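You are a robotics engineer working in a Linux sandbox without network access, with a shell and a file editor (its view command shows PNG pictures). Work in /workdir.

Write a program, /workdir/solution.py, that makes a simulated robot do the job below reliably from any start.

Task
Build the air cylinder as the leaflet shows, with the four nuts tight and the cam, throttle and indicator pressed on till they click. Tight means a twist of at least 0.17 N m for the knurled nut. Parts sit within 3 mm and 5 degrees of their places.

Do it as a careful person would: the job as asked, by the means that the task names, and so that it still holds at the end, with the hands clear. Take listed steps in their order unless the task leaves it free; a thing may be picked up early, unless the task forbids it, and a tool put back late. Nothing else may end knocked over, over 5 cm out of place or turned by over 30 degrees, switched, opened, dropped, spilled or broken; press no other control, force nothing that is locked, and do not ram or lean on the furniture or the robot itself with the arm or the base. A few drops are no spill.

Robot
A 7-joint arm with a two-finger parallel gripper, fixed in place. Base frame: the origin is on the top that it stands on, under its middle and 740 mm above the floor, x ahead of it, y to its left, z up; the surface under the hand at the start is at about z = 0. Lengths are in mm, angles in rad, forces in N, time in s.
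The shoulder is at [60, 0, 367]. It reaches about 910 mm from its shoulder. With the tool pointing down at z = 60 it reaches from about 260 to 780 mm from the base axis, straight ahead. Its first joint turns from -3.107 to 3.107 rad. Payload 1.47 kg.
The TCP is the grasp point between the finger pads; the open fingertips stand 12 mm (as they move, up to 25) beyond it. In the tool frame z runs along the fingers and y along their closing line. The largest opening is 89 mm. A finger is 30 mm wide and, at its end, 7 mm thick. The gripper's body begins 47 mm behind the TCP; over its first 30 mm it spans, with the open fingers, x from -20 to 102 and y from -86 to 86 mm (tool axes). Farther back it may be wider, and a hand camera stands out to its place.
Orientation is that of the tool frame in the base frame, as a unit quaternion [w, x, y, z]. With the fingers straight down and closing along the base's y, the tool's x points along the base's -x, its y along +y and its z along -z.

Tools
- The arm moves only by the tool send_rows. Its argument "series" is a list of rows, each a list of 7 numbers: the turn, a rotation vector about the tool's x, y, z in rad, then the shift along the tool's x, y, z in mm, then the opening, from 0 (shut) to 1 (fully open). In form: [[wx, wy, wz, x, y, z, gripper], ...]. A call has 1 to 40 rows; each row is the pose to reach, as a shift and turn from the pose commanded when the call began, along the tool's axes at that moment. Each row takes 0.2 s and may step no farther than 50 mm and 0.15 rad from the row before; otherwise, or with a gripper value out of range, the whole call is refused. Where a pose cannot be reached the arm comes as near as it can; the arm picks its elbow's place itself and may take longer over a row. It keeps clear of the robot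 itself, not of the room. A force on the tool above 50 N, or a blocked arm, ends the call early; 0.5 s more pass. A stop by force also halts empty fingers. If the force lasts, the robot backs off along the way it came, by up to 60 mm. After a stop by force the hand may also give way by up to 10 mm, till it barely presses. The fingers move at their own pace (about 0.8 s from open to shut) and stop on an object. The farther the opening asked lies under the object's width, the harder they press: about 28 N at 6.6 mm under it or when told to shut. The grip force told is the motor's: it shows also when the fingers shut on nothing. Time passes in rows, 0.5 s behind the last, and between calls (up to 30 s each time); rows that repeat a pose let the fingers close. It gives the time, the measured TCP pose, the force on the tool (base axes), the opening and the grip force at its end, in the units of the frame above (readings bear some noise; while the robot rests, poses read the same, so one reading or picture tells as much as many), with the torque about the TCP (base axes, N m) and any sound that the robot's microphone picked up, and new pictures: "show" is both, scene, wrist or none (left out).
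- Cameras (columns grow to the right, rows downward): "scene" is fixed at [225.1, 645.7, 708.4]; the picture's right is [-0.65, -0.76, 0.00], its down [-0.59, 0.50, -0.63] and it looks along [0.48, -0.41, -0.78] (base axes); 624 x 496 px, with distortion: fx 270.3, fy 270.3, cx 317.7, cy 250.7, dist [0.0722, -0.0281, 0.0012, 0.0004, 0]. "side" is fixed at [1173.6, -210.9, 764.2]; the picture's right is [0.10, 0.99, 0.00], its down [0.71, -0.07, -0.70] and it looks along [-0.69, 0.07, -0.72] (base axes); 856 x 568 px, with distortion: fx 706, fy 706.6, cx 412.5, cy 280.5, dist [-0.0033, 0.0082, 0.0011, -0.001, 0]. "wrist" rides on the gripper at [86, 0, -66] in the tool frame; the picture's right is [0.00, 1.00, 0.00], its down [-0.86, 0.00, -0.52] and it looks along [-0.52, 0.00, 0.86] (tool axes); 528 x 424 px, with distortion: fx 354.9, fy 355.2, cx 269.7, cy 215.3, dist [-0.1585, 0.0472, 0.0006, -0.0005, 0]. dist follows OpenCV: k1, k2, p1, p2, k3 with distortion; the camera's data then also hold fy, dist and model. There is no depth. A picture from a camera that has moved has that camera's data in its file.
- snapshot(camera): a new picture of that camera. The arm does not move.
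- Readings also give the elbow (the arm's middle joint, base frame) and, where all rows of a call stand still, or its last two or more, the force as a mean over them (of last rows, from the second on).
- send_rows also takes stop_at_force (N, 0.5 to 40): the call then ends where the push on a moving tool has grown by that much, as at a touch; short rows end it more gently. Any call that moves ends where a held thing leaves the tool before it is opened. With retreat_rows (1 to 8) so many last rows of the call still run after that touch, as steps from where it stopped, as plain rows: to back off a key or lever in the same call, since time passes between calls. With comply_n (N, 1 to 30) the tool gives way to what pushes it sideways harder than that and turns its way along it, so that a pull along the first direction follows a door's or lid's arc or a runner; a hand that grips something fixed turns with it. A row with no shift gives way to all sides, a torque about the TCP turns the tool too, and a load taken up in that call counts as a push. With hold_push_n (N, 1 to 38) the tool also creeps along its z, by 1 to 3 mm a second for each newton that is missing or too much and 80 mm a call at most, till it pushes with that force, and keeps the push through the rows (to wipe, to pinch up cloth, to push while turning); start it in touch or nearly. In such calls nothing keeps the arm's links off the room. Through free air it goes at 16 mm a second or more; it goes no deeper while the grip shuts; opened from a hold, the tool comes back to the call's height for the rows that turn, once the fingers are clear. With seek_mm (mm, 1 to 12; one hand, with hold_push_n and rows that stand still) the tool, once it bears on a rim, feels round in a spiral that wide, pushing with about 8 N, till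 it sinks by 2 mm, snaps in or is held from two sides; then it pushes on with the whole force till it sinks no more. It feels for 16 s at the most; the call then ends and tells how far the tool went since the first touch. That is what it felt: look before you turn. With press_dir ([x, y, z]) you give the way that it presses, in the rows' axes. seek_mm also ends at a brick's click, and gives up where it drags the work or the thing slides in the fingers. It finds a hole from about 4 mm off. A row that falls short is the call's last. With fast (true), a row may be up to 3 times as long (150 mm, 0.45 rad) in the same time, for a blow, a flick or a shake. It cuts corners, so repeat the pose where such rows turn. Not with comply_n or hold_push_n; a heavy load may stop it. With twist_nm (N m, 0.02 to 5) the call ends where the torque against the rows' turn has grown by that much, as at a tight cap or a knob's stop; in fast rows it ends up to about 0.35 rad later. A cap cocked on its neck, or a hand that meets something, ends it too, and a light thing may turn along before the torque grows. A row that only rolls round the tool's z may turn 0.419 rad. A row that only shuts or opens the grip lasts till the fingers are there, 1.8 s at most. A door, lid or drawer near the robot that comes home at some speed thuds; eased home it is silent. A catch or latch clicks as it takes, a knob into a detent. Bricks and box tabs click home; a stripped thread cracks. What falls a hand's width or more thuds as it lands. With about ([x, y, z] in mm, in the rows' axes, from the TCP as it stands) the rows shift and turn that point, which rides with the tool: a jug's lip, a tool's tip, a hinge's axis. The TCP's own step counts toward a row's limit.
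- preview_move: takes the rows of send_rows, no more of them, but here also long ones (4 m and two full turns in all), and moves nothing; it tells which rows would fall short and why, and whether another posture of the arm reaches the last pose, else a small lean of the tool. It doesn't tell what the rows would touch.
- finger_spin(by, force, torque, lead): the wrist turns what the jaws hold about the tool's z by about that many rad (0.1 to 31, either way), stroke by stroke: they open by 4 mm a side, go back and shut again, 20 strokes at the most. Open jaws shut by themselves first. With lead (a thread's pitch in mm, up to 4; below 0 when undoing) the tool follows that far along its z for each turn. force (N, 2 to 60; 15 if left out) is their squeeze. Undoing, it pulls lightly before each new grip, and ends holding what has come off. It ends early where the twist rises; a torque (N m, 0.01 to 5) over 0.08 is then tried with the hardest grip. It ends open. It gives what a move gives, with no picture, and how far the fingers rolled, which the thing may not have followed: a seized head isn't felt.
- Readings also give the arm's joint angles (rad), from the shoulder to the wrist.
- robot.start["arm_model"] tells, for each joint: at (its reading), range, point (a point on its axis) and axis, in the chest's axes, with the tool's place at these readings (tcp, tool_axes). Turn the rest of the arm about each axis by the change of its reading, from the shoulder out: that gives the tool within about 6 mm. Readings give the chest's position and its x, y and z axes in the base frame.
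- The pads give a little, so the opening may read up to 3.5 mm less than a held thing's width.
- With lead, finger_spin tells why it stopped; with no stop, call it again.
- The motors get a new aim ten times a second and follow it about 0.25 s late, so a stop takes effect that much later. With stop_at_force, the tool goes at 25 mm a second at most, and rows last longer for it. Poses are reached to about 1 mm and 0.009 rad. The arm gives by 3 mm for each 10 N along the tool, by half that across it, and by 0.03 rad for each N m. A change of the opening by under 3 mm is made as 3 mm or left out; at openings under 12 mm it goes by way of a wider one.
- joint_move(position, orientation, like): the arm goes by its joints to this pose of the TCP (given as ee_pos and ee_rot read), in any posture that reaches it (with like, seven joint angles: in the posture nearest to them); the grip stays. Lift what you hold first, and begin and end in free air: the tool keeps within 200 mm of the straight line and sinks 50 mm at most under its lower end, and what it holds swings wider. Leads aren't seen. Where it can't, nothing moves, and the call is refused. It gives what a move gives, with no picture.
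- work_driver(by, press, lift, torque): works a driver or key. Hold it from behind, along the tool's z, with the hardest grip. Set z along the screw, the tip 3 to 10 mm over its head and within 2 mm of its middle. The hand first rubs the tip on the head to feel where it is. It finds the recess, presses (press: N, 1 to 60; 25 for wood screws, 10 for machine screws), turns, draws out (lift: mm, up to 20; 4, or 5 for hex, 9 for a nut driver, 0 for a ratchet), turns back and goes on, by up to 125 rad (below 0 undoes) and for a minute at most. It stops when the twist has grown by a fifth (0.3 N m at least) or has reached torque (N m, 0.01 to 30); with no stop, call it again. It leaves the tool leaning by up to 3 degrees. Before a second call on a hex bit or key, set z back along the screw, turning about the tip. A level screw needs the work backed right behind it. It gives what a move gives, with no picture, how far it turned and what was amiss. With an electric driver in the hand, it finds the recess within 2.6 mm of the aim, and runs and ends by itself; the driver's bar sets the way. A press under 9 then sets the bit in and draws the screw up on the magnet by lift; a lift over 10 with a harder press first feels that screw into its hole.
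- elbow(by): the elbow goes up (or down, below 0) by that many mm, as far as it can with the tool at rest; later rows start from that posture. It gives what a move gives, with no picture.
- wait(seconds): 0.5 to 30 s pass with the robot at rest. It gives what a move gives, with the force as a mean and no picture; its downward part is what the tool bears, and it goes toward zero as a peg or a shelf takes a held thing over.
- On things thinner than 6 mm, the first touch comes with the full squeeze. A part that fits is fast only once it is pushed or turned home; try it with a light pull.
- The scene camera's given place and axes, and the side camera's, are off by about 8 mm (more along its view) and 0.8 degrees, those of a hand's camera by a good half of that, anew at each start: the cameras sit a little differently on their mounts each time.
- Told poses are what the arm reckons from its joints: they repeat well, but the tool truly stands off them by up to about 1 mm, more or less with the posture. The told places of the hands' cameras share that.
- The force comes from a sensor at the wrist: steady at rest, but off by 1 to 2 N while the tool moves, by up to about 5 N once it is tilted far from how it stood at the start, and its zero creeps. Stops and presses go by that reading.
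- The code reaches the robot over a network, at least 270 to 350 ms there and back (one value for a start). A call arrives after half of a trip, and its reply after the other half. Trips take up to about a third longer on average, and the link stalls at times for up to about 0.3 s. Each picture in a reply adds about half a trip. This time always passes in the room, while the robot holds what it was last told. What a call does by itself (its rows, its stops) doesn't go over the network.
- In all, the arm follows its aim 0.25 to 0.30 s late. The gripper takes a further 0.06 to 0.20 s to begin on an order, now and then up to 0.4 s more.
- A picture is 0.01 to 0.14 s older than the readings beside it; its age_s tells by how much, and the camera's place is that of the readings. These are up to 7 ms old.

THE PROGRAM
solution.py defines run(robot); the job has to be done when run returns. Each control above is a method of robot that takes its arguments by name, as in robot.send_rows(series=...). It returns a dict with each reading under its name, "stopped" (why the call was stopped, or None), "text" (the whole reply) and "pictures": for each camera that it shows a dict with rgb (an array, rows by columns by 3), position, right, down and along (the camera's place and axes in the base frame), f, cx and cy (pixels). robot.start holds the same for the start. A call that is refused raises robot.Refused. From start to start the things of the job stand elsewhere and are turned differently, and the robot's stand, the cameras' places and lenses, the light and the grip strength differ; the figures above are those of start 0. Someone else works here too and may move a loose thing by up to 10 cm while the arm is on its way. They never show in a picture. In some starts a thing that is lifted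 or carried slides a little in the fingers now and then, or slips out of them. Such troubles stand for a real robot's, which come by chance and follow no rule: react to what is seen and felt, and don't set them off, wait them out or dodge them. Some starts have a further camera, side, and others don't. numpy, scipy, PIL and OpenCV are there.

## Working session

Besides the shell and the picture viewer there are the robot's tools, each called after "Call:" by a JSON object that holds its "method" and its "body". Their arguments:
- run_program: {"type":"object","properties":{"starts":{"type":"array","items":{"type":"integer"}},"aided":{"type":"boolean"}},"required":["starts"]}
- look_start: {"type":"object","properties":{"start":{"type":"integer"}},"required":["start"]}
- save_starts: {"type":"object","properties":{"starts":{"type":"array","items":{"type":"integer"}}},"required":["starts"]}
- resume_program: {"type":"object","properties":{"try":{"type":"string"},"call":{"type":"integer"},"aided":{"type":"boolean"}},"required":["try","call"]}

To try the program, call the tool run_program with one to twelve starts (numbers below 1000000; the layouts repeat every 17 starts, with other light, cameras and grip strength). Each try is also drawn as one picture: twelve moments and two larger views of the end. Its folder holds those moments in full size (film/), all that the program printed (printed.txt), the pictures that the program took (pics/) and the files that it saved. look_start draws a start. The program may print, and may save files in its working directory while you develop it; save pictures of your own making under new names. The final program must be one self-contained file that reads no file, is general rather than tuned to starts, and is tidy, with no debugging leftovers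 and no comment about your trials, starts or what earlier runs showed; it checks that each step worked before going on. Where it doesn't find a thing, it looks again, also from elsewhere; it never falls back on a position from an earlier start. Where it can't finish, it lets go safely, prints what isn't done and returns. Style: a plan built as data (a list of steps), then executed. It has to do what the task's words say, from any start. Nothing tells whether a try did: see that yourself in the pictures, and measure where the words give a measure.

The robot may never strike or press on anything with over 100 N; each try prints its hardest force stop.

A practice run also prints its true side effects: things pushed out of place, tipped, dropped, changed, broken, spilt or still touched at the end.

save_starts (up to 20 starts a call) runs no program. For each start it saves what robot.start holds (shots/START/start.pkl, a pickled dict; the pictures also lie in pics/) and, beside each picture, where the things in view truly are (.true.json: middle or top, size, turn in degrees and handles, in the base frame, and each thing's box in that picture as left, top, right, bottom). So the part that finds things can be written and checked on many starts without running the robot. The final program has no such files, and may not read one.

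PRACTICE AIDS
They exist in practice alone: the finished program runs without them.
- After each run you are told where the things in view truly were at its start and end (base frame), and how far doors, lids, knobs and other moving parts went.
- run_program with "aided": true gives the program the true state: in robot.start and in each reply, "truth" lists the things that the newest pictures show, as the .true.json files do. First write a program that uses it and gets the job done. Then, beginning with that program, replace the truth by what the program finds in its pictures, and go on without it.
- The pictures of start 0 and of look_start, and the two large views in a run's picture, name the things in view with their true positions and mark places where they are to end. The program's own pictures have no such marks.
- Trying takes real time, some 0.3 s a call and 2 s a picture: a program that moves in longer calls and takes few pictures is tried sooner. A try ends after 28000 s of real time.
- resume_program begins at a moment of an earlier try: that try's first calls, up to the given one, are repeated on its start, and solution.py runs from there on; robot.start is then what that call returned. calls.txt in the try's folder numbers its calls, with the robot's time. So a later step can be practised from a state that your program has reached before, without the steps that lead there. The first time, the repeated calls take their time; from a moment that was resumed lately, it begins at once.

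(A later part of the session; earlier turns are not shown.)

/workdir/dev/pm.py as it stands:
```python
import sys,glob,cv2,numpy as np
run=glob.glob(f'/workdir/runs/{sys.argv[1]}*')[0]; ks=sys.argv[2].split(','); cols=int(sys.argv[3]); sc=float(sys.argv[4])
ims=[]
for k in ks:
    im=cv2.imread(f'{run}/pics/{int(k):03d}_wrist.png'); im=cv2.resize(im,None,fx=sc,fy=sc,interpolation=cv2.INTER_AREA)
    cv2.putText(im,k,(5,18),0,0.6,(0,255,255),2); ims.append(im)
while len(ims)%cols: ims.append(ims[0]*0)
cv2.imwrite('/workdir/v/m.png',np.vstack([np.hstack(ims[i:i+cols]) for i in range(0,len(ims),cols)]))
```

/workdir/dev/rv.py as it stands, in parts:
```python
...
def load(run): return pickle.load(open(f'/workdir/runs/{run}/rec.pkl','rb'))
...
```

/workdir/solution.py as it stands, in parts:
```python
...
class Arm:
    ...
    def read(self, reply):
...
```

Call:
{"method": "run_program", "body": {"starts": [304,305,306,307,308,309,310,311,312,313,314,315]}}

```text
start 304: the program ran to its end; ended at 1297 s after 512 calls; force stops 0; side effects: none; picture: runs/036_start304/film.png
truly, at the start (base frame, mm): cylinder base middle [404.0, -318.0, 63.0], turned 130.0 degrees; cylinder barrel middle [484.0, -502.0, 35.0], turned 12.0 degrees; piston middle [611.0, -440.0, 64.0], turned 48.0 degrees; stop sleeve middle [583.0, -226.0, 10.0], turned 25.0 degrees; return spring middle [300.0, -402.0, 22.0], turned 135.0 degrees; front cap middle [729.0, -423.0, 18.0], turned -34.0 degrees; guide bush middle [286.0, -144.0, 12.0], turned 18.0 degrees; knurled nut middle [232.0, -83.0, 9.0], turned -141.0 degrees; knurled nut middle [416.0, -32.0, 9.0], turned 112.0 degrees; knurled nut middle [350.0, -170.0, 9.0], turned -22.0 degrees; knurled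 nut middle [404.0, -127.0, 9.0], turned -70.0 degrees; trip cam middle [301.0, -290.0, 12.0], turned 10.0 degrees; air throttle middle [298.0, -52.0, 9.0], turned 82.0 degrees; pressure indicator middle [331.0, -231.0, 8.0], turned 85.0 degrees; leaflet middle [247.0, -556.0, 133.0], turned 133.0 degrees; fitting holder middle [187.0, -166.0, 9.0], turned 135.0 degrees
truly, at the end (base frame, mm): cylinder base middle [402.0, -318.0, 63.0], turned 129.0 degrees; cylinder barrel middle [390.0, -327.0, 65.0], turned 11.0 degrees; piston middle [391.0, -327.0, 99.0], turned 35.0 degrees; stop sleeve middle [391.0, -327.0, 61.0], turned -1.0 degrees; return spring middle [390.0, -329.0, 73.0], turned 162.0 degrees; front cap middle [390.0, -327.0, 112.0], turned -51.0 degrees; guide bush middle [390.0, -328.0, 128.0], turned -1.0 degrees; knurled nut middle [351.0, -324.0, 122.0], turned 170.0 degrees; knurled nut middle [430.0, -332.0, 122.0], turned 36.0 degrees; knurled nut middle [386.0, -367.0, 122.0], turned -65.0 degrees; knurled nut middle [394.0, -288.0, 122.0], turned -137.0 degrees; trip cam middle [391.0, -327.0, 165.0], turned 42.0 degrees; air throttle middle [452.0, -306.0, 56.0], turned 83.0 degrees; pressure indicator middle [424.0, -272.0, 53.0], turned 76.0 degrees; leaflet middle [247.0, -556.0, 133.0], turned 133.0 degrees; fitting holder middle [187.0, -166.0, 9.0], turned 135.0 degrees
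The air cylinder is built.

start 305: the program ran to its end; ended at 1335 s after 555 calls; force stops 0; side effects: none; picture: runs/036_start305/film.png
truly, at the start (base frame, mm): cylinder base middle [512.0, -274.0, 63.0], turned 50.0 degrees; cylinder barrel middle [439.0, -372.0, 35.0], turned -135.0 degrees; piston middle [652.0, -240.0, 64.0], turned -157.0 degrees; stop sleeve middle [496.0, -99.0, 10.0], turned 135.0 degrees; return spring middle [457.0, -143.0, 22.0], turned -25.0 degrees; front cap middle [552.0, -581.0, 18.0], turned -3.0 degrees; guide bush middle [703.0, -389.0, 12.0], turned 68.0 degrees; knurled nut middle [196.0, 71.0, 9.0], turned 27.0 degrees; knurled nut middle [264.0, -74.0, 9.0], turned 43.0 degrees; knurled nut middle [328.0, 22.0, 9.0], turned -112.0 degrees; knurled nut middle [385.0, -153.0, 9.0], turned 179.0 degrees; trip cam middle [347.0, -32.0, 12.0], turned -43.0 degrees; air throttle middle [290.0, -293.0, 9.0], turned 37.0 degrees; pressure indicator middle [283.0, -205.0, 8.0], turned 55.0 degrees; fitting holder middle [223.0, -131.0, 9.0], turned 135.0 degrees
truly, at the end (base frame, mm): cylinder base middle [512.0, -273.0, 63.0], turned 50.0 degrees; cylinder barrel middle [500.0, -264.0, 65.0], turned -129.0 degrees; piston middle [500.0, -264.0, 99.0], turned -174.0 degrees; stop sleeve middle [501.0, -264.0, 61.0], turned 97.0 degrees; return spring middle [501.0, -264.0, 73.0], turned -46.0 degrees; front cap middle [500.0, -264.0, 112.0], turned 50.0 degrees; guide bush middle [500.0, -264.0, 128.0], turned 63.0 degrees; knurled nut middle [504.0, -303.0, 122.0], turned -68.0 degrees; knurled nut middle [539.0, -260.0, 122.0], turned -16.0 degrees; knurled nut middle [496.0, -224.0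, 122.0], turned 170.0 degrees; knurled nut middle [461.0, -267.0, 122.0], turned 158.0 degrees; trip cam middle [500.0, -264.0, 165.0], turned -75.0 degrees; air throttle middle [534.0, -320.0, 56.0], turned -69.0 degrees; pressure indicator middle [562.0, -286.0, 53.0], turned -14.0 degrees; leaflet middle [171.0, -455.0, 133.0], turned 133.0 degrees; fitting holder middle [223.0, -131.0, 9.0], turned 135.0 degrees
The air cylinder is built.

start 306: the program ran to its end; ended at 1307 s after 524 calls; force stops 0; side effects: none; picture: runs/036_start306/film.png
truly, at the start (base frame, mm): cylinder base middle [489.0, -360.0, 63.0], turned 133.0 degrees; cylinder barrel middle [678.0, -519.0, 35.0], turned -114.0 degrees; piston middle [350.0, -295.0, 64.0], turned -42.0 degrees; stop sleeve middle [628.0, -200.0, 10.0], turned -99.0 degrees; return spring middle [615.0, -293.0, 22.0], turned -82.0 degrees; front cap middle [726.0, -375.0, 18.0], turned 68.0 degrees; guide bush middle [568.0, -479.0, 12.0], turned -132.0 degrees; knurled nut middle [453.0, -139.0, 9.0], turned -21.0 degrees; knurled nut middle [231.0, 64.0, 9.0], turned -161.0 degrees; knurled nut middle [347.0, 47.0, 9.0], turned -86.0 degrees; knurled nut middle [363.0, -8.0, 9.0], turned 138.0 degrees; trip cam middle [291.0, -176.0, 12.0], turned 5.0 degrees; air throttle middle [434.0, -5.0, 9.0], turned -28.0 degrees; pressure indicator middle [384.0, -103.0, 8.0], turned -105.0 degrees; fitting holder middle [258.0, -95.0, 9.0], turned 135.0 degrees
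truly, at the end (base frame, mm): cylinder base middle [487.0, -360.0, 63.0], turned 132.0 degrees; cylinder barrel middle [476.0, -371.0, 65.0], turned -123.0 degrees; piston middle [476.0, -371.0, 99.0], turned -45.0 degrees; stop sleeve middle [476.0, -371.0, 61.0], turned -122.0 degrees; return spring middle [477.0, -371.0, 73.0], turned -99.0 degrees; front cap middle [476.0, -371.0, 112.0], turned 42.0 degrees; guide bush middle [476.0, -371.0, 128.0], turned -137.0 degrees; knurled nut middle [474.0, -410.0, 122.0], turned -71.0 degrees; knurled nut middle [516.0, -372.0, 122.0], turned 98.0 degrees; knurled nut middle [436.0, -368.0, 122.0], turned -178.0 degrees; knurled nut middle [478.0, -331.0, 122.0], turned 54.0 degrees; trip cam middle [476.0, -371.0, 165.0], turned -6.0 degrees; air throttle middle [537.0, -345.0, 56.0], turned 42.0 degrees; pressure indicator middle [507.0, -312.0, 53.0], turned 41.0 degrees; leaflet middle [246.0, -436.0, 133.0], turned 145.0 degrees
The air cylinder is built.

start 307: the program ran to its end; ended at 1194 s after 487 calls; force stops 0; side effects: none; picture: runs/036_start307/film.png
truly, at the start (base frame, mm): cylinder base middle [484.0, 331.0, 63.0], turned -173.0 degrees; cylinder barrel middle [709.0, 207.0, 35.0], turned 38.0 degrees; piston middle [426.0, 22.0, 64.0], turned 56.0 degrees; stop sleeve middle [663.0, 282.0, 10.0], turned -167.0 degrees; return spring middle [623.0, 104.0, 22.0], turned 78.0 degrees; front cap middle [418.0, 190.0, 18.0], turned -77.0 degrees; guide bush middle [557.0, 130.0, 12.0], turned -129.0 degrees; knurled nut middle [258.0, 239.0, 9.0], turned 65.0 degrees; knurled nut middle [391.0, 352.0, 9.0], turned -97.0 degrees; knurled nut middle [278.0,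 183.0, 9.0], turned 89.0 degrees; knurled nut middle [505.0, 24.0, 9.0], turned 126.0 degrees; trip cam middle [298.0, 63.0, 12.0], turned 79.0 degrees; air throttle middle [232.0, 312.0, 9.0], turned -39.0 degrees; pressure indicator middle [351.0, 315.0, 8.0], turned -95.0 degrees; fitting holder middle [200.0, 115.0, 9.0], turned 180.0 degrees
truly, at the end (base frame, mm): cylinder base middle [483.0, 329.0, 63.0], turned -174.0 degrees; cylinder barrel middle [485.0, 314.0, 65.0], turned 27.0 degrees; piston middle [485.0, 314.0, 99.0], turned 59.0 degrees; stop sleeve middle [484.0, 315.0, 61.0], turned -178.0 degrees; return spring middle [485.0, 316.0, 73.0], turned 80.0 degrees; front cap middle [485.0, 314.0, 112.0], turned -84.0 degrees; guide bush middle [485.0, 314.0, 128.0], turned -136.0 degrees; knurled nut middle [453.0, 339.0, 122.0], turned -27.0 degrees; knurled nut middle [515.0, 290.0, 122.0], turned -83.0 degrees; knurled nut middle [459.0, 284.0, 122.0], turned 21.0 degrees; knurled nut middle [509.0, 345.0, 122.0], turned 103.0 degrees; trip cam middle [485.0, 314.0, 165.0], turned 71.0 degrees; air throttle middle [500.0, 379.0, 56.0], turned 96.0 degrees; pressure indicator middle [456.0, 374.0, 53.0], turned 141.0 degrees; fitting holder middle [200.0, 115.0, 9.0], turned 180.0 degrees
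The air cylinder is built.

start 308: the program ran to its end; ended at 1318 s after 513 calls; force stops 0; side effects: none; picture: runs/036_start308/film.png
truly, at the start (base frame, mm): cylinder base middle [455.0, -203.0, 63.0], turned 135.0 degrees; cylinder barrel middle [555.0, -7.0, 35.0], turned -27.0 degrees; piston middle [709.0, -154.0, 64.0], turned 179.0 degrees; stop sleeve middle [609.0, -215.0, 10.0], turned 23.0 degrees; return spring middle [625.0, -139.0, 22.0], turned -163.0 degrees; front cap middle [626.0, -332.0, 18.0], turned 110.0 degrees; guide bush middle [779.0, -419.0, 12.0], turned -120.0 degrees; knurled nut middle [523.0, -297.0, 9.0], turned -180.0 degrees; knurled nut middle [538.0, -78.0, 9.0], turned 170.0 degrees; knurled nut middle [498.0, 34.0, 9.0], turned -13.0 degrees; knurled nut middle [381.0, -104.0, 9.0], turned 69.0 degrees; trip cam middle [319.0, -75.0, 12.0], turned 86.0 degrees; air throttle middle [360.0, 90.0, 9.0], turned 111.0 degrees; pressure indicator middle [341.0, 12.0, 8.0], turned 174.0 degrees; fitting holder middle [258.0, -25.0, 9.0], turned 135.0 degrees
truly, at the end (base frame, mm): cylinder base middle [454.0, -206.0, 63.0], turned 132.0 degrees; cylinder barrel middle [443.0, -217.0, 65.0], turned -74.0 degrees; piston middle [444.0, -217.0, 99.0], turned 145.0 degrees; stop sleeve middle [444.0, -217.0, 61.0], turned -9.0 degrees; return spring middle [444.0, -216.0, 73.0], turned 163.0 degrees; front cap middle [443.0, -217.0, 112.0], turned 132.0 degrees; guide bush middle [444.0, -217.0, 128.0], turned 168.0 degrees; knurled nut middle [441.0, -256.0, 122.0], turned 142.0 degrees; knurled nut middle [404.0, -215.0, 122.0], turned 103.0 degrees; knurled nut middle [483.0, -218.0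, 122.0], turned -89.0 degrees; knurled nut middle [445.0, -177.0, 122.0], turned -3.0 degrees; trip cam middle [444.0, -217.0, 165.0], turned 54.0 degrees; air throttle middle [504.0, -191.0, 56.0], turned 89.0 degrees; pressure indicator middle [474.0, -158.0, 53.0], turned 142.0 degrees; leaflet middle [223.0, -365.0, 133.0], turned 138.0 degrees; fitting holder middle [258.0, -25.0, 9.0], turned 135.0 degrees
The air cylinder is built.

start 309: the program ran to its end; ended at 1435 s after 560 calls; force stops 0; side effects: none; picture: runs/036_start309/film.png
truly, at the start (base frame, mm): cylinder base middle [321.0, -223.0, 63.0], turned 158.0 degrees; cylinder barrel middle [486.0, -72.0, 35.0], turned 53.0 degrees; piston middle [553.0, -436.0, 64.0], turned -69.0 degrees; stop sleeve middle [602.0, -397.0, 10.0], turned 4.0 degrees; return spring middle [456.0, -273.0, 22.0], turned 143.0 degrees; front cap middle [674.0, -328.0, 18.0], turned 17.0 degrees; guide bush middle [508.0, -251.0, 12.0], turned -154.0 degrees; knurled nut middle [626.0, -198.0, 9.0], turned 26.0 degrees; knurled nut middle [298.0, -72.0, 9.0], turned -40.0 degrees; knurled nut middle [532.0, -123.0, 9.0], turned -6.0 degrees; knurled nut middle [431.0, -12.0, 9.0], turned 65.0 degrees; trip cam middle [148.0, -138.0, 12.0], turned -153.0 degrees; air throttle middle [241.0, 29.0, 9.0], turned 129.0 degrees; pressure indicator middle [381.0, -87.0, 8.0], turned 43.0 degrees; leaflet middle [144.0, -395.0, 133.0], turned 134.0 degrees; fitting holder middle [187.0, -95.0, 9.0], turned 135.0 degrees
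truly, at the end (base frame, mm): cylinder base middle [320.0, -223.0, 63.0], turned 158.0 degrees; cylinder barrel middle [315.0, -237.0, 65.0], turned 40.0 degrees; piston middle [316.0, -237.0, 99.0], turned -50.0 degrees; stop sleeve middle [316.0, -238.0, 61.0], turned 8.0 degrees; return spring middle [313.0, -237.0, 73.0], turned 154.0 degrees; front cap middle [315.0, -237.0, 112.0], turned -22.0 degrees; guide bush middle [316.0, -237.0, 128.0], turned -138.0 degrees; knurled nut middle [351.0, -221.0, 122.0], turned -37.0 degrees; knurled nut middle [330.0, -273.0, 122.0], turned -70.0 degrees; knurled nut middle [299.0, -200.0, 122.0], turned -49.0 degrees; knurled nut middle [278.0, -252.0, 122.0], turned 12.0 degrees; trip cam middle [316.0, -237.0, 165.0], turned -120.0 degrees; air throttle middle [358.0, -187.0, 56.0], turned 1.0 degrees; pressure indicator middle [318.0, -171.0, 53.0], turned 70.0 degrees; leaflet middle [144.0, -395.0, 133.0], turned 134.0 degrees; fitting holder middle [187.0, -95.0, 9.0], turned 135.0 degrees
Trying 'screw on: nut' again: the nut slipped out.
The air cylinder is built.

start 310: the program ran to its end; ended at 1367 s after 568 calls; force stops 0; side effects: none; picture: runs/036_start310/film.png
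truly, at the start (base frame, mm): cylinder base middle [385.0, -284.0, 63.0], turned -130.0 degrees; cylinder barrel middle [563.0, -327.0, 35.0], turned 155.0 degrees; piston middle [549.0, -638.0, 64.0], turned -68.0 degrees; stop sleeve middle [608.0, -587.0, 10.0], turned 171.0 degrees; return spring middle [209.0, -353.0, 22.0], turned 102.0 degrees; front cap middle [642.0, -492.0, 18.0], turned 3.0 degrees; guide bush middle [297.0, -427.0, 12.0], turned -119.0 degrees; knurled nut middle [292.0, -211.0, 9.0], turned -139.0 degrees; knurled nut middle [395.0, -148.0, 9.0], turned -79.0 degrees; knurled nut middle [479.0, -354.0, 9.0], turned 128.0 degrees; knurled nut middle [200.0, -130.0, 9.0], turned 171.0 degrees; trip cam middle [314.0, -153.0, 12.0], turned 128.0 degrees; air throttle middle [252.0, -65.0, 9.0], turned 83.0 degrees; pressure indicator middle [349.0, -38.0, 8.0], turned 174.0 degrees; fitting holder middle [152.0, -201.0, 9.0], turned 135.0 degrees
truly, at the end (base frame, mm): cylinder base middle [381.0, -285.0, 63.0], turned -132.0 degrees; cylinder barrel middle [392.0, -295.0, 65.0], turned 148.0 degrees; piston middle [393.0, -296.0, 99.0], turned -55.0 degrees; stop sleeve middle [393.0, -296.0, 61.0], turned 170.0 degrees; return spring middle [393.0, -297.0, 73.0], turned 121.0 degrees; front cap middle [393.0, -295.0, 112.0], turned -42.0 degrees; guide bush middle [393.0, -296.0, 128.0], turned -100.0 degrees; knurled nut middle [353.0, -297.0, 122.0], turned -125.0 degrees; knurled nut middle [394.0, -335.0, 122.0], turned -134.0 degrees; knurled nut middle [432.0, -293.0, 122.0], turned 99.0 degrees; knurled nut middle [390.0, -256.0, 122.0], turned 140.0 degrees; trip cam middle [393.0, -296.0, 165.0], turned 118.0 degrees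; air throttle middle [361.0, -237.0, 56.0], turned 89.0 degrees; pressure indicator middle [332.0, -270.0, 53.0], turned 96.0 degrees; fitting holder middle [152.0, -201.0, 9.0], turned 135.0 degrees; leaflet middle [122.0, -542.0, 133.0], turned 142.0 degrees
Trying 'set in: piston' again: the piston slipped out.
The air cylinder is built.

start 311: the program ran to its end; ended at 1330 s after 528 calls; force stops 0; side effects: none; picture: runs/036_start311/film.png
truly, at the start (base frame, mm): cylinder base middle [428.0, -255.0, 63.0], turned 59.0 degrees; cylinder barrel middle [740.0, -285.0, 35.0], turned 150.0 degrees; piston middle [513.0, -432.0, 64.0], turned -30.0 degrees; stop sleeve middle [443.0, -418.0, 10.0], turned -43.0 degrees; return spring middle [263.0, -315.0, 22.0], turned -167.0 degrees; front cap middle [584.0, -324.0, 18.0], turned 72.0 degrees; guide bush middle [330.0, -173.0, 12.0], turned -53.0 degrees; knurled nut middle [228.0, 8.0, 9.0], turned -65.0 degrees; knurled nut middle [382.0, -99.0, 9.0], turned -127.0 degrees; knurled nut middle [409.0, 2.0, 9.0], turned 124.0 degrees; knurled nut middle [552.0, -124.0, 9.0], turned -78.0 degrees; trip cam middle [519.0, -174.0, 12.0], turned -167.0 degrees; air throttle middle [348.0, -38.0, 9.0], turned -82.0 degrees; pressure indicator middle [162.0, 18.0, 8.0], turned 136.0 degrees; leaflet middle [164.0, -440.0, 133.0], turned 132.0 degrees; fitting holder middle [187.0, -95.0, 9.0], turned 135.0 degrees
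truly, at the end (base frame, mm): cylinder base middle [424.0, -256.0, 63.0], turned 56.0 degrees; cylinder barrel middle [411.0, -248.0, 65.0], turned 139.0 degrees; piston middle [412.0, -248.0, 99.0], turned -21.0 degrees; stop sleeve middle [411.0, -248.0, 61.0], turned -41.0 degrees; return spring middle [412.0, -248.0, 73.0], turned -138.0 degrees; front cap middle [411.0, -247.0, 112.0], turned 56.0 degrees; guide bush middle [412.0, -248.0, 128.0], turned -106.0 degrees; knurled nut middle [420.0, -287.0, 122.0], turned -131.0 degrees; knurled nut middle [373.0, -256.0, 122.0], turned -167.0 degrees; knurled nut middle [404.0, -209.0, 122.0], turned 56.0 degrees; knurled nut middle [451.0, -240.0, 122.0], turned -134.0 degrees; trip cam middle [412.0, -248.0, 165.0], turned -180.0 degrees; air throttle middle [451.0, -301.0, 56.0], turned -103.0 degrees; pressure indicator middle [476.0, -264.0, 53.0], turned 39.0 degrees; leaflet middle [164.0, -440.0, 133.0], turned 132.0 degrees; fitting holder middle [187.0, -95.0, 9.0], turned 135.0 degrees
The air cylinder is built.

start 312: the program ran to its end; ended at 1303 s after 517 calls; force stops 0; side effects: none; picture: runs/036_start312/film.png
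truly, at the start (base frame, mm): cylinder base middle [483.0, 248.0, 63.0], turned -6.0 degrees; cylinder barrel middle [736.0, 109.0, 35.0], turned -53.0 degrees; piston middle [641.0, 211.0, 64.0], turned -49.0 degrees; stop sleeve middle [636.0, -38.0, 10.0], turned -152.0 degrees; return spring middle [826.0, 294.0, 22.0], turned -164.0 degrees; front cap middle [798.0, 11.0, 18.0], turned -20.0 degrees; guide bush middle [604.0, 329.0, 12.0], turned -104.0 degrees; knurled nut middle [637.0, 155.0, 9.0], turned 172.0 degrees; knurled nut middle [382.0, 131.0, 9.0], turned 121.0 degrees; knurled nut middle [365.0, 62.0, 9.0], turned 160.0 degrees; knurled nut middle [462.0, 119.0, 9.0], turned -36.0 degrees; trip cam middle [396.0, 8.0, 12.0], turned -116.0 degrees; air throttle middle [220.0, 245.0, 9.0], turned -82.0 degrees; pressure indicator middle [314.0, 275.0, 8.0], turned -82.0 degrees; fitting holder middle [250.0, 65.0, 9.0], turned 180.0 degrees
truly, at the end (base frame, mm): cylinder base middle [483.0, 248.0, 63.0], turned -6.0 degrees; cylinder barrel middle [484.0, 262.0, 65.0], turned -68.0 degrees; piston middle [484.0, 263.0, 99.0], turned -75.0 degrees; stop sleeve middle [485.0, 263.0, 61.0], turned -135.0 degrees; return spring middle [484.0, 263.0, 73.0], turned 165.0 degrees; front cap middle [484.0, 262.0, 112.0], turned -6.0 degrees; guide bush middle [484.0, 262.0, 128.0], turned -151.0 degrees; knurled nut middle [515.0, 287.0, 122.0], turned 119.0 degrees; knurled nut middle [510.0, 232.0, 122.0], turned 53.0 degrees; knurled nut middle [454.0, 237.0, 122.0], turned 115.0 degrees; knurled nut middle [460.0, 293.0, 122.0], turned -83.0 degrees; trip cam middle [484.0, 263.0, 165.0], turned -119.0 degrees; air throttle middle [456.0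, 203.0, 56.0], turned -51.0 degrees; pressure indicator middle [500.0, 199.0, 53.0], turned -51.0 degrees; fitting holder middle [250.0, 65.0, 9.0], turned 180.0 degrees; leaflet middle [419.0, -196.0, 133.0], turned -179.0 degrees
The air cylinder is built.

start 313: the program ran to its end; ended at 1340 s after 537 calls; force stops 0; side effects: none; picture: runs/036_start313/film.png
truly, at the start (base frame, mm): cylinder base middle [367.0, -292.0, 63.0], turned 135.0 degrees; cylinder barrel middle [437.0, -371.0, 35.0], turned 53.0 degrees; piston middle [505.0, -332.0, 64.0], turned 54.0 degrees; stop sleeve middle [363.0, -133.0, 10.0], turned 149.0 degrees; return spring middle [211.0, -329.0, 22.0], turned 172.0 degrees; front cap middle [691.0, -534.0, 18.0], turned 157.0 degrees; guide bush middle [452.0, -436.0, 12.0], turned -91.0 degrees; knurled nut middle [535.0, -230.0, 9.0], turned -53.0 degrees; knurled nut middle [443.0, -149.0, 9.0], turned -7.0 degrees; knurled nut middle [201.0, -144.0, 9.0], turned -2.0 degrees; knurled nut middle [353.0, -38.0, 9.0], turned -168.0 degrees; trip cam middle [217.0, -15.0, 12.0], turned 176.0 degrees; air throttle middle [300.0, -172.0, 9.0], turned -31.0 degrees; pressure indicator middle [318.0, -102.0, 8.0], turned 63.0 degrees; leaflet middle [188.0, -594.0, 133.0], turned 140.0 degrees; fitting holder middle [152.0, -202.0, 9.0], turned 135.0 degrees
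truly, at the end (base frame, mm): cylinder base middle [365.0, -292.0, 63.0], turned 133.0 degrees; cylinder barrel middle [354.0, -302.0, 65.0], turned 50.0 degrees; piston middle [354.0, -303.0, 99.0], turned 44.0 degrees; stop sleeve middle [354.0, -302.0, 61.0], turned 133.0 degrees; return spring middle [355.0, -303.0, 73.0], turned -171.0 degrees; front cap middle [353.0, -302.0, 112.0], turned 133.0 degrees; guide bush middle [354.0, -302.0, 128.0], turned -83.0 degrees; knurled nut middle [355.0, -263.0, 122.0], turned -111.0 degrees; knurled nut middle [353.0, -342.0, 122.0], turned -59.0 degrees; knurled nut middle [315.0, -301.0, 122.0], turned -37.0 degrees; knurled nut middle [394.0, -303.0, 122.0], turned 126.0 degrees; trip cam middle [354.0, -303.0, 165.0], turned 141.0 degrees; air throttle middle [414.0, -275.0, 56.0], turned 74.0 degrees; pressure indicator middle [384.0, -244.0, 53.0], turned 73.0 degrees; fitting holder middle [152.0, -202.0, 9.0], turned 135.0 degrees; leaflet middle [188.0, -594.0, 133.0], turned 140.0 degrees
The air cylinder is built.

start 314: the program ran to its end; ended at 1372 s after 542 calls; force stops 0; side effects: none; picture: runs/036_start314/film.png
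truly, at the start (base frame, mm): cylinder base middle [472.0, 34.0, 63.0], turned 176.0 degrees; cylinder barrel middle [777.0, -19.0, 35.0], turned 66.0 degrees; piston middle [645.0, 170.0, 64.0], turned 124.0 degrees; stop sleeve middle [745.0, -107.0, 10.0], turned 0.0 degrees; return spring middle [542.0, -85.0, 22.0], turned -154.0 degrees; front cap middle [842.0, 169.0, 18.0], turned -93.0 degrees; guide bush middle [594.0, 79.0, 12.0], turned 74.0 degrees; knurled nut middle [516.0, 226.0, 9.0], turned 23.0 degrees; knurled nut middle [370.0, 18.0, 9.0], turned -151.0 degrees; knurled nut middle [459.0, 160.0, 9.0], turned 7.0 degrees; knurled nut middle [583.0, 36.0, 9.0], turned 34.0 degrees; trip cam middle [296.0, 182.0, 12.0], turned 138.0 degrees; air throttle middle [240.0, 205.0, 9.0], turned -158.0 degrees; pressure indicator middle [354.0, -72.0, 8.0], turned 137.0 degrees; fitting holder middle [250.0, -35.0, 9.0], turned 180.0 degrees; leaflet middle [334.0, -247.0, 133.0], turned -176.0 degrees
truly, at the end (base frame, mm): cylinder base middle [472.0, 32.0, 63.0], turned 173.0 degrees; cylinder barrel middle [470.0, 17.0, 65.0], turned 60.0 degrees; piston middle [470.0, 17.0, 99.0], turned 100.0 degrees; stop sleeve middle [470.0, 17.0, 61.0], turned 11.0 degrees; return spring middle [472.0, 16.0, 73.0], turned -149.0 degrees; front cap middle [470.0, 16.0, 112.0], turned -97.0 degrees; guide bush middle [470.0, 16.0, 128.0], turned 61.0 degrees; knurled nut middle [502.0, 41.0, 122.0], turned -37.0 degrees; knurled nut middle [446.0, 48.0, 122.0], turned -142.0 degrees; knurled nut middle [439.0, -7.0, 122.0], turned -51.0 degrees; knurled nut middle [495.0, -14.0, 122.0], turned -17.0 degrees; trip cam middle [470.0, 17.0, 165.0], turned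 94.0 degrees; air throttle middle [500.0, 76.0, 56.0], turned 87.0 degrees; pressure indicator middle [456.0, 81.0, 53.0], turned 112.0 degrees; leaflet middle [334.0, -247.0, 133.0], turned -176.0 degrees; fitting holder middle [250.0, -35.0, 9.0], turned 180.0 degrees
The air cylinder is built.

start 315: the program ran to its end; ended at 502 s after 127 calls; force stops 0; side effects: none; picture: runs/036_start315/film.png
truly, at the start (base frame, mm): cylinder base middle [536.0, -134.0, 63.0], turned 111.0 degrees; cylinder barrel middle [799.0, -368.0, 35.0], turned -81.0 degrees; piston middle [507.0, -382.0, 64.0], turned -151.0 degrees; stop sleeve middle [685.0, -214.0, 10.0], turned -27.0 degrees; return spring middle [571.0, -272.0, 22.0], turned -28.0 degrees; front cap middle [790.0, -241.0, 18.0], turned -42.0 degrees; guide bush middle [613.0, -328.0, 12.0], turned -43.0 degrees; knurled nut middle [407.0, 5.0, 9.0], turned 154.0 degrees; knurled nut middle [460.0, -17.0, 9.0], turned -77.0 degrees; knurled nut middle [365.0, 97.0, 9.0], turned -133.0 degrees; knurled nut middle [343.0, 166.0, 9.0], turned -113.0 degrees; trip cam middle [531.0, 41.0, 12.0], turned -118.0 degrees; air throttle middle [370.0, -168.0, 9.0], turned -133.0 degrees; pressure indicator middle [467.0, -313.0, 8.0], turned 134.0 degrees; fitting holder middle [293.0, -60.0, 9.0], turned 135.0 degrees
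truly, at the end (base frame, mm): cylinder base middle [536.0, -134.0, 63.0], turned 111.0 degrees; cylinder barrel middle [899.0, -370.0, 35.0], turned -81.0 degrees; piston middle [507.0, -382.0, 64.0], turned -151.0 degrees; stop sleeve middle [685.0, -214.0, 10.0], turned -27.0 degrees; return spring middle [571.0, -272.0, 22.0], turned -28.0 degrees; front cap middle [790.0, -241.0, 18.0], turned -42.0 degrees; guide bush middle [613.0, -328.0, 12.0], turned -43.0 degrees; knurled nut middle [407.0, 5.0, 9.0], turned 154.0 degrees; knurled nut middle [460.0, -17.0, 9.0], turned -77.0 degrees; knurled nut middle [365.0, 97.0, 9.0], turned -133.0 degrees; knurled nut middle [343.0, 166.0, 9.0], turned -113.0 degrees; trip cam middle [531.0, 41.0, 12.0], turned -118.0 degrees; air throttle middle [370.0, -168.0, 9.0], turned -133.0 degrees; pressure indicator middle [467.0, -313.0, 8.0], turned 134.0 degrees
Trying 'set in: barrel' again: there is no way to take the barrel.
Trying 'set in: barrel' again: there is no way to take the barrel.
Trying 'set in: barrel' again: there is no way to take the barrel.
Trying 'set in: barrel' again: there is no way to take the barrel.
Trying 'set in: barrel' again: there is no way to take the barrel.
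Trying 'set in: barrel' again: there is no way to take the barrel.
Trying 'set in: barrel' again: there is no way to take the barrel.
Gave up on 'set in: barrel': there is no way to take the barrel.
Not done: set in: barrel; set in: piston; set in: sleeve; set in: spring; set in: cap; screw on: nut; screw on: nut; screw on: nut; screw on: nut; tighten: nuts; set in: bush; press on: cam; press on: throttle; press on: indicator; stand back: cylinder
```

```bash
cd /workdir; cp solution.py /tmp/final_036.py; rm -rf /tmp/src_036; cp -r src /tmp/src_036; ls runs/036_start315/pics | grep wrist.png | tr '\n' ' ' | cut -c1-500; echo; python dev/pm.py 036_start315 $(ls runs/036_start315/pics | grep wrist.png | sed -n 14,19p | cut -c1-3 | paste -sd,) 3 0.8
cat > dev/t77.py <<'E'
import sys,glob,pickle,numpy as np,math
out=[]
for run in sorted(glob.glob('/workdir/runs/0[23]*')):
    try: L=pickle.load(open(run+'/rec.pkl','rb')); txt=open(run+'/printed.txt').read()
    except Exception: continue
    if 'is built' not in txt: continue
    for e in L[::-1][:14]:
        T={t['name']:t for t in (e[2].get('truth') or [])} if isinstance(e[2],dict) else {}
        if 'return spring' in T and 'cylinder base' in T and 'cylinder barrel' in T:
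            b=T['cylinder base']; k='centre' if 'centre' in b else 'middle'; yaw=math.radians(b.get('yaw',0))
            ax=np.array(b[k][:2])+15*np.array([-math.sin(yaw),math.cos(yaw)])
            out.append((round(float(np.linalg.norm(np.array(T['return spring'][k][:2])-ax)),1),round(float(np.linalg.norm(np.array(T['cylinder barrel'][k][:2])-ax)),1),run[-12:])); last=T; break
print(len(out),sorted(out)[-12:]); print(np.percentile([o[0] for o in out],[50,90])); print(last['return spring'])
E
timeout 250 python dev/t77.py
```

```text
000_wrist.png 008_wrist.png 010_wrist.png 013_wrist.png 015_wrist.png 018_wrist.png 020_wrist.png 023_wrist.png 026_wrist.png 028_wrist.png 031_wrist.png 033_wrist.png 036_wrist.png 042_wrist.png 046_wrist.png 049_wrist.png 052_wrist.png 054_wrist.png 059_wrist.png 060_wrist.png 063_wrist.png 065_wrist.png 067_wrist.png 073_wrist.png 074_wrist.png 077_wrist.png 079_wrist.png 081_wrist.png 088_wrist.png 089_wrist.png 092_wrist.png 094_wrist.png 096_wrist.png 101_wrist.png 102_wrist.png 104_wrist.

52 [(1.7, 0.4, '026_start247'), (1.7, 0.6, '023_start186'), (1.8, 0.9, '024_start211'), (1.9, 0.5, '025_start223'), (1.9, 0.6, '020_start144'), (1.9, 1.1, '025_start226'), (2.1, 0.7, '024_start217'), (2.1, 0.9, '021_start163'), (2.4, 0.2, '025_start224'), (2.4, 0.6, '025_start230'), (2.4, 0.6, '030_start287'), (2.4, 0.8, '030_start284')]
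[1.35 2.08]
{'name': 'return spring', 'centre': [608.0, 277.0, 73.0], 'size': [36.0, 36.0, 43.0], 'yaw': 114.0, 'tilt': 0, 'foot_top_z': [51.0, 94.0]}
```

View /workdir/v/m.png

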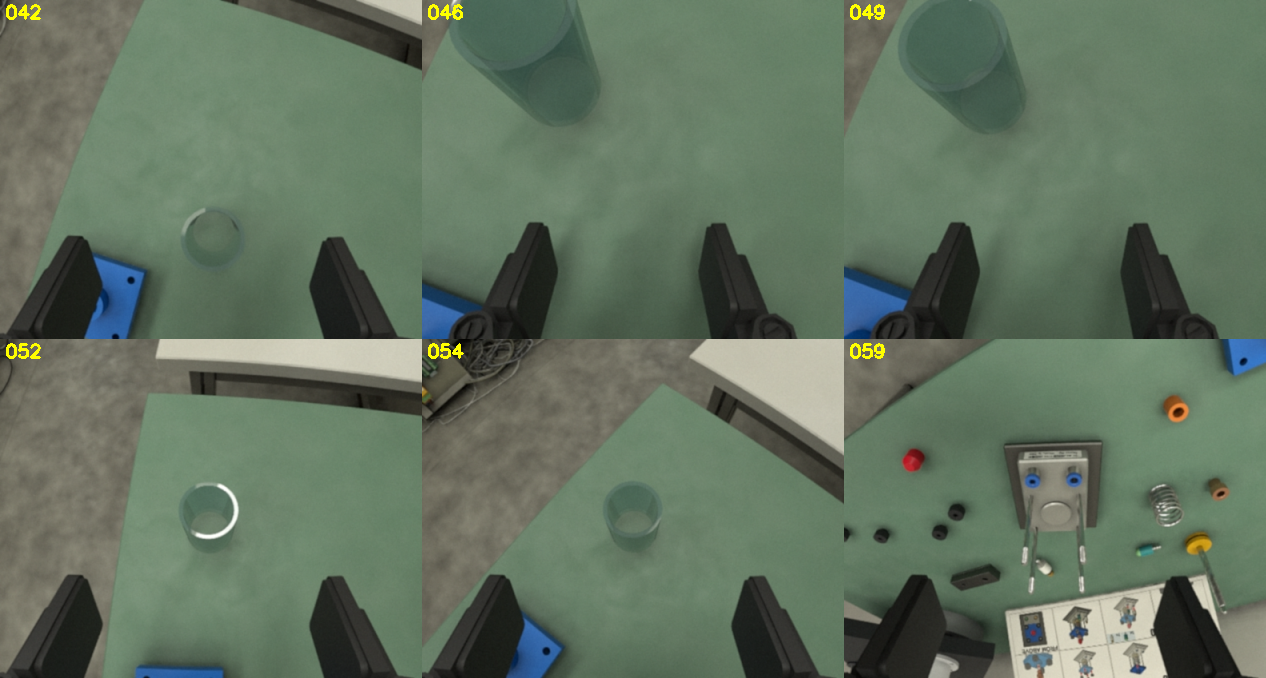

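View /workdir/runs/036_start310/film.png

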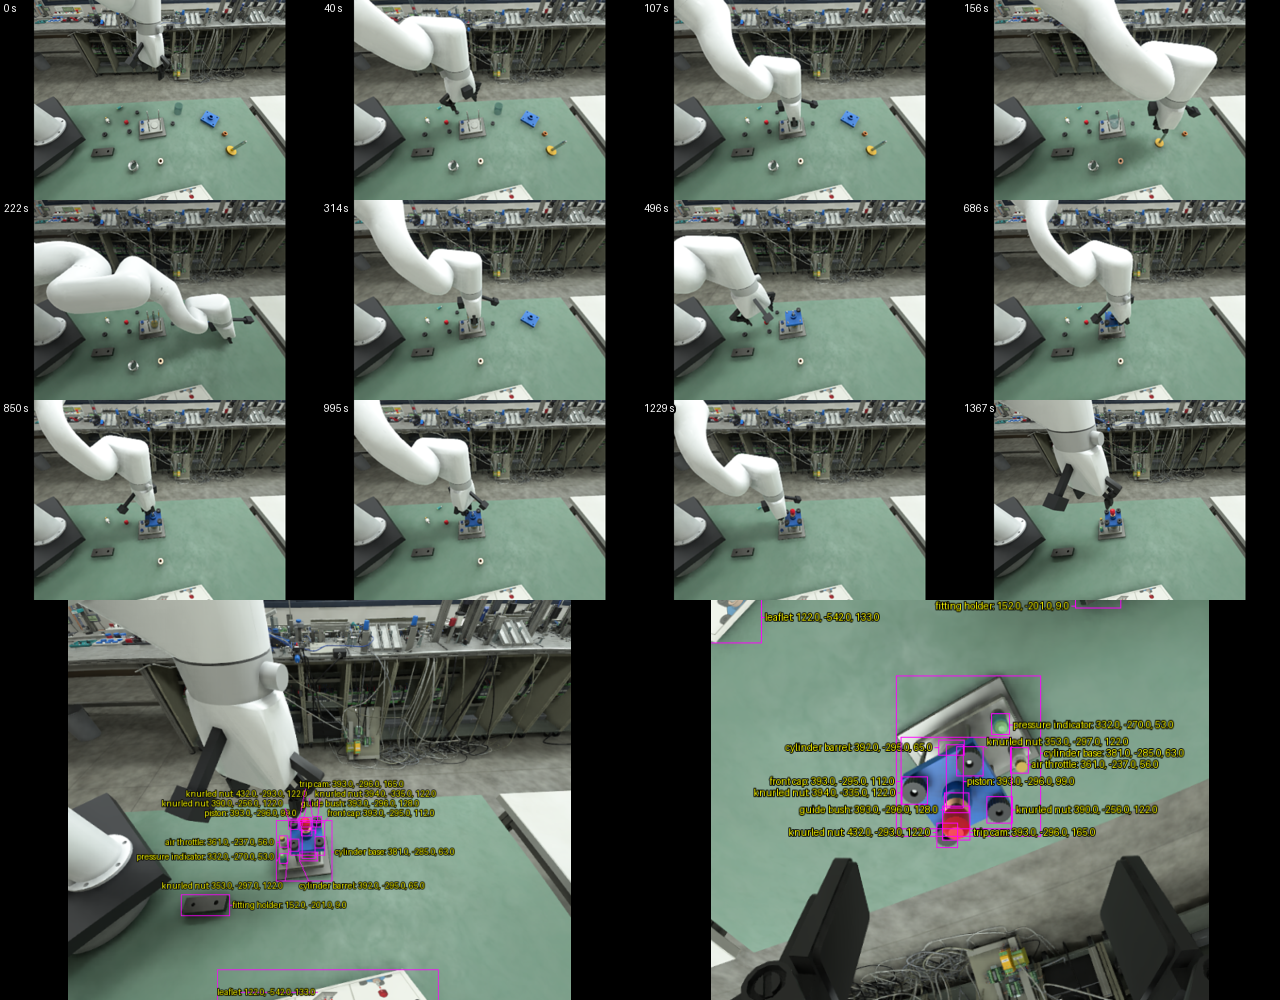

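```bash
cd /workdir && md5sum solution.py /tmp/final_036.py && wc -l solution.py && python3 -m py_compile solution.py && echo compiled && grep -nE "open\(|pickle|np\.load|imread|imwrite|truth|\.save\(|DEBUG|TODO" solution.py; echo "grep done"; sed -n 1,40p solution.py
```

```text
1578c516029f4a43e8c70354b1137be8  solution.py
1578c516029f4a43e8c70354b1137be8  /tmp/final_036.py
1947 solution.py
compiled
grep done
"""Builds the air cylinder of the leaflet, guided by the wrist camera and the force sensor.

Lengths are in mm, angles in rad, forces in N and twists in N m. A pose is a 4 x 4 matrix in the
robot's base frame. A part's own frame has its origin in the middle of its foot and z along its axis.
"""
import contextlib
import functools
import itertools
import math
from dataclasses import dataclass, field, replace

import cv2
import numpy as np
from scipy.optimize import least_squares
from scipy.spatial.transform import Rotation

# ---------------------------------------------------------------- poses

UP = np.array([0.0, 0.0, 1.0])
QUARTER = math.pi / 2


def unit(v):
    v = np.asarray(v, float)
    return v / np.linalg.norm(v)


def wrap(angle):
    return (angle + math.pi) % math.tau - math.pi


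def heading(v):
    return math.atan2(v[1], v[0])


def toward(angle):
    return np.array([math.cos(angle), math.sin(angle), 0.0])


def apart(a, b):
```

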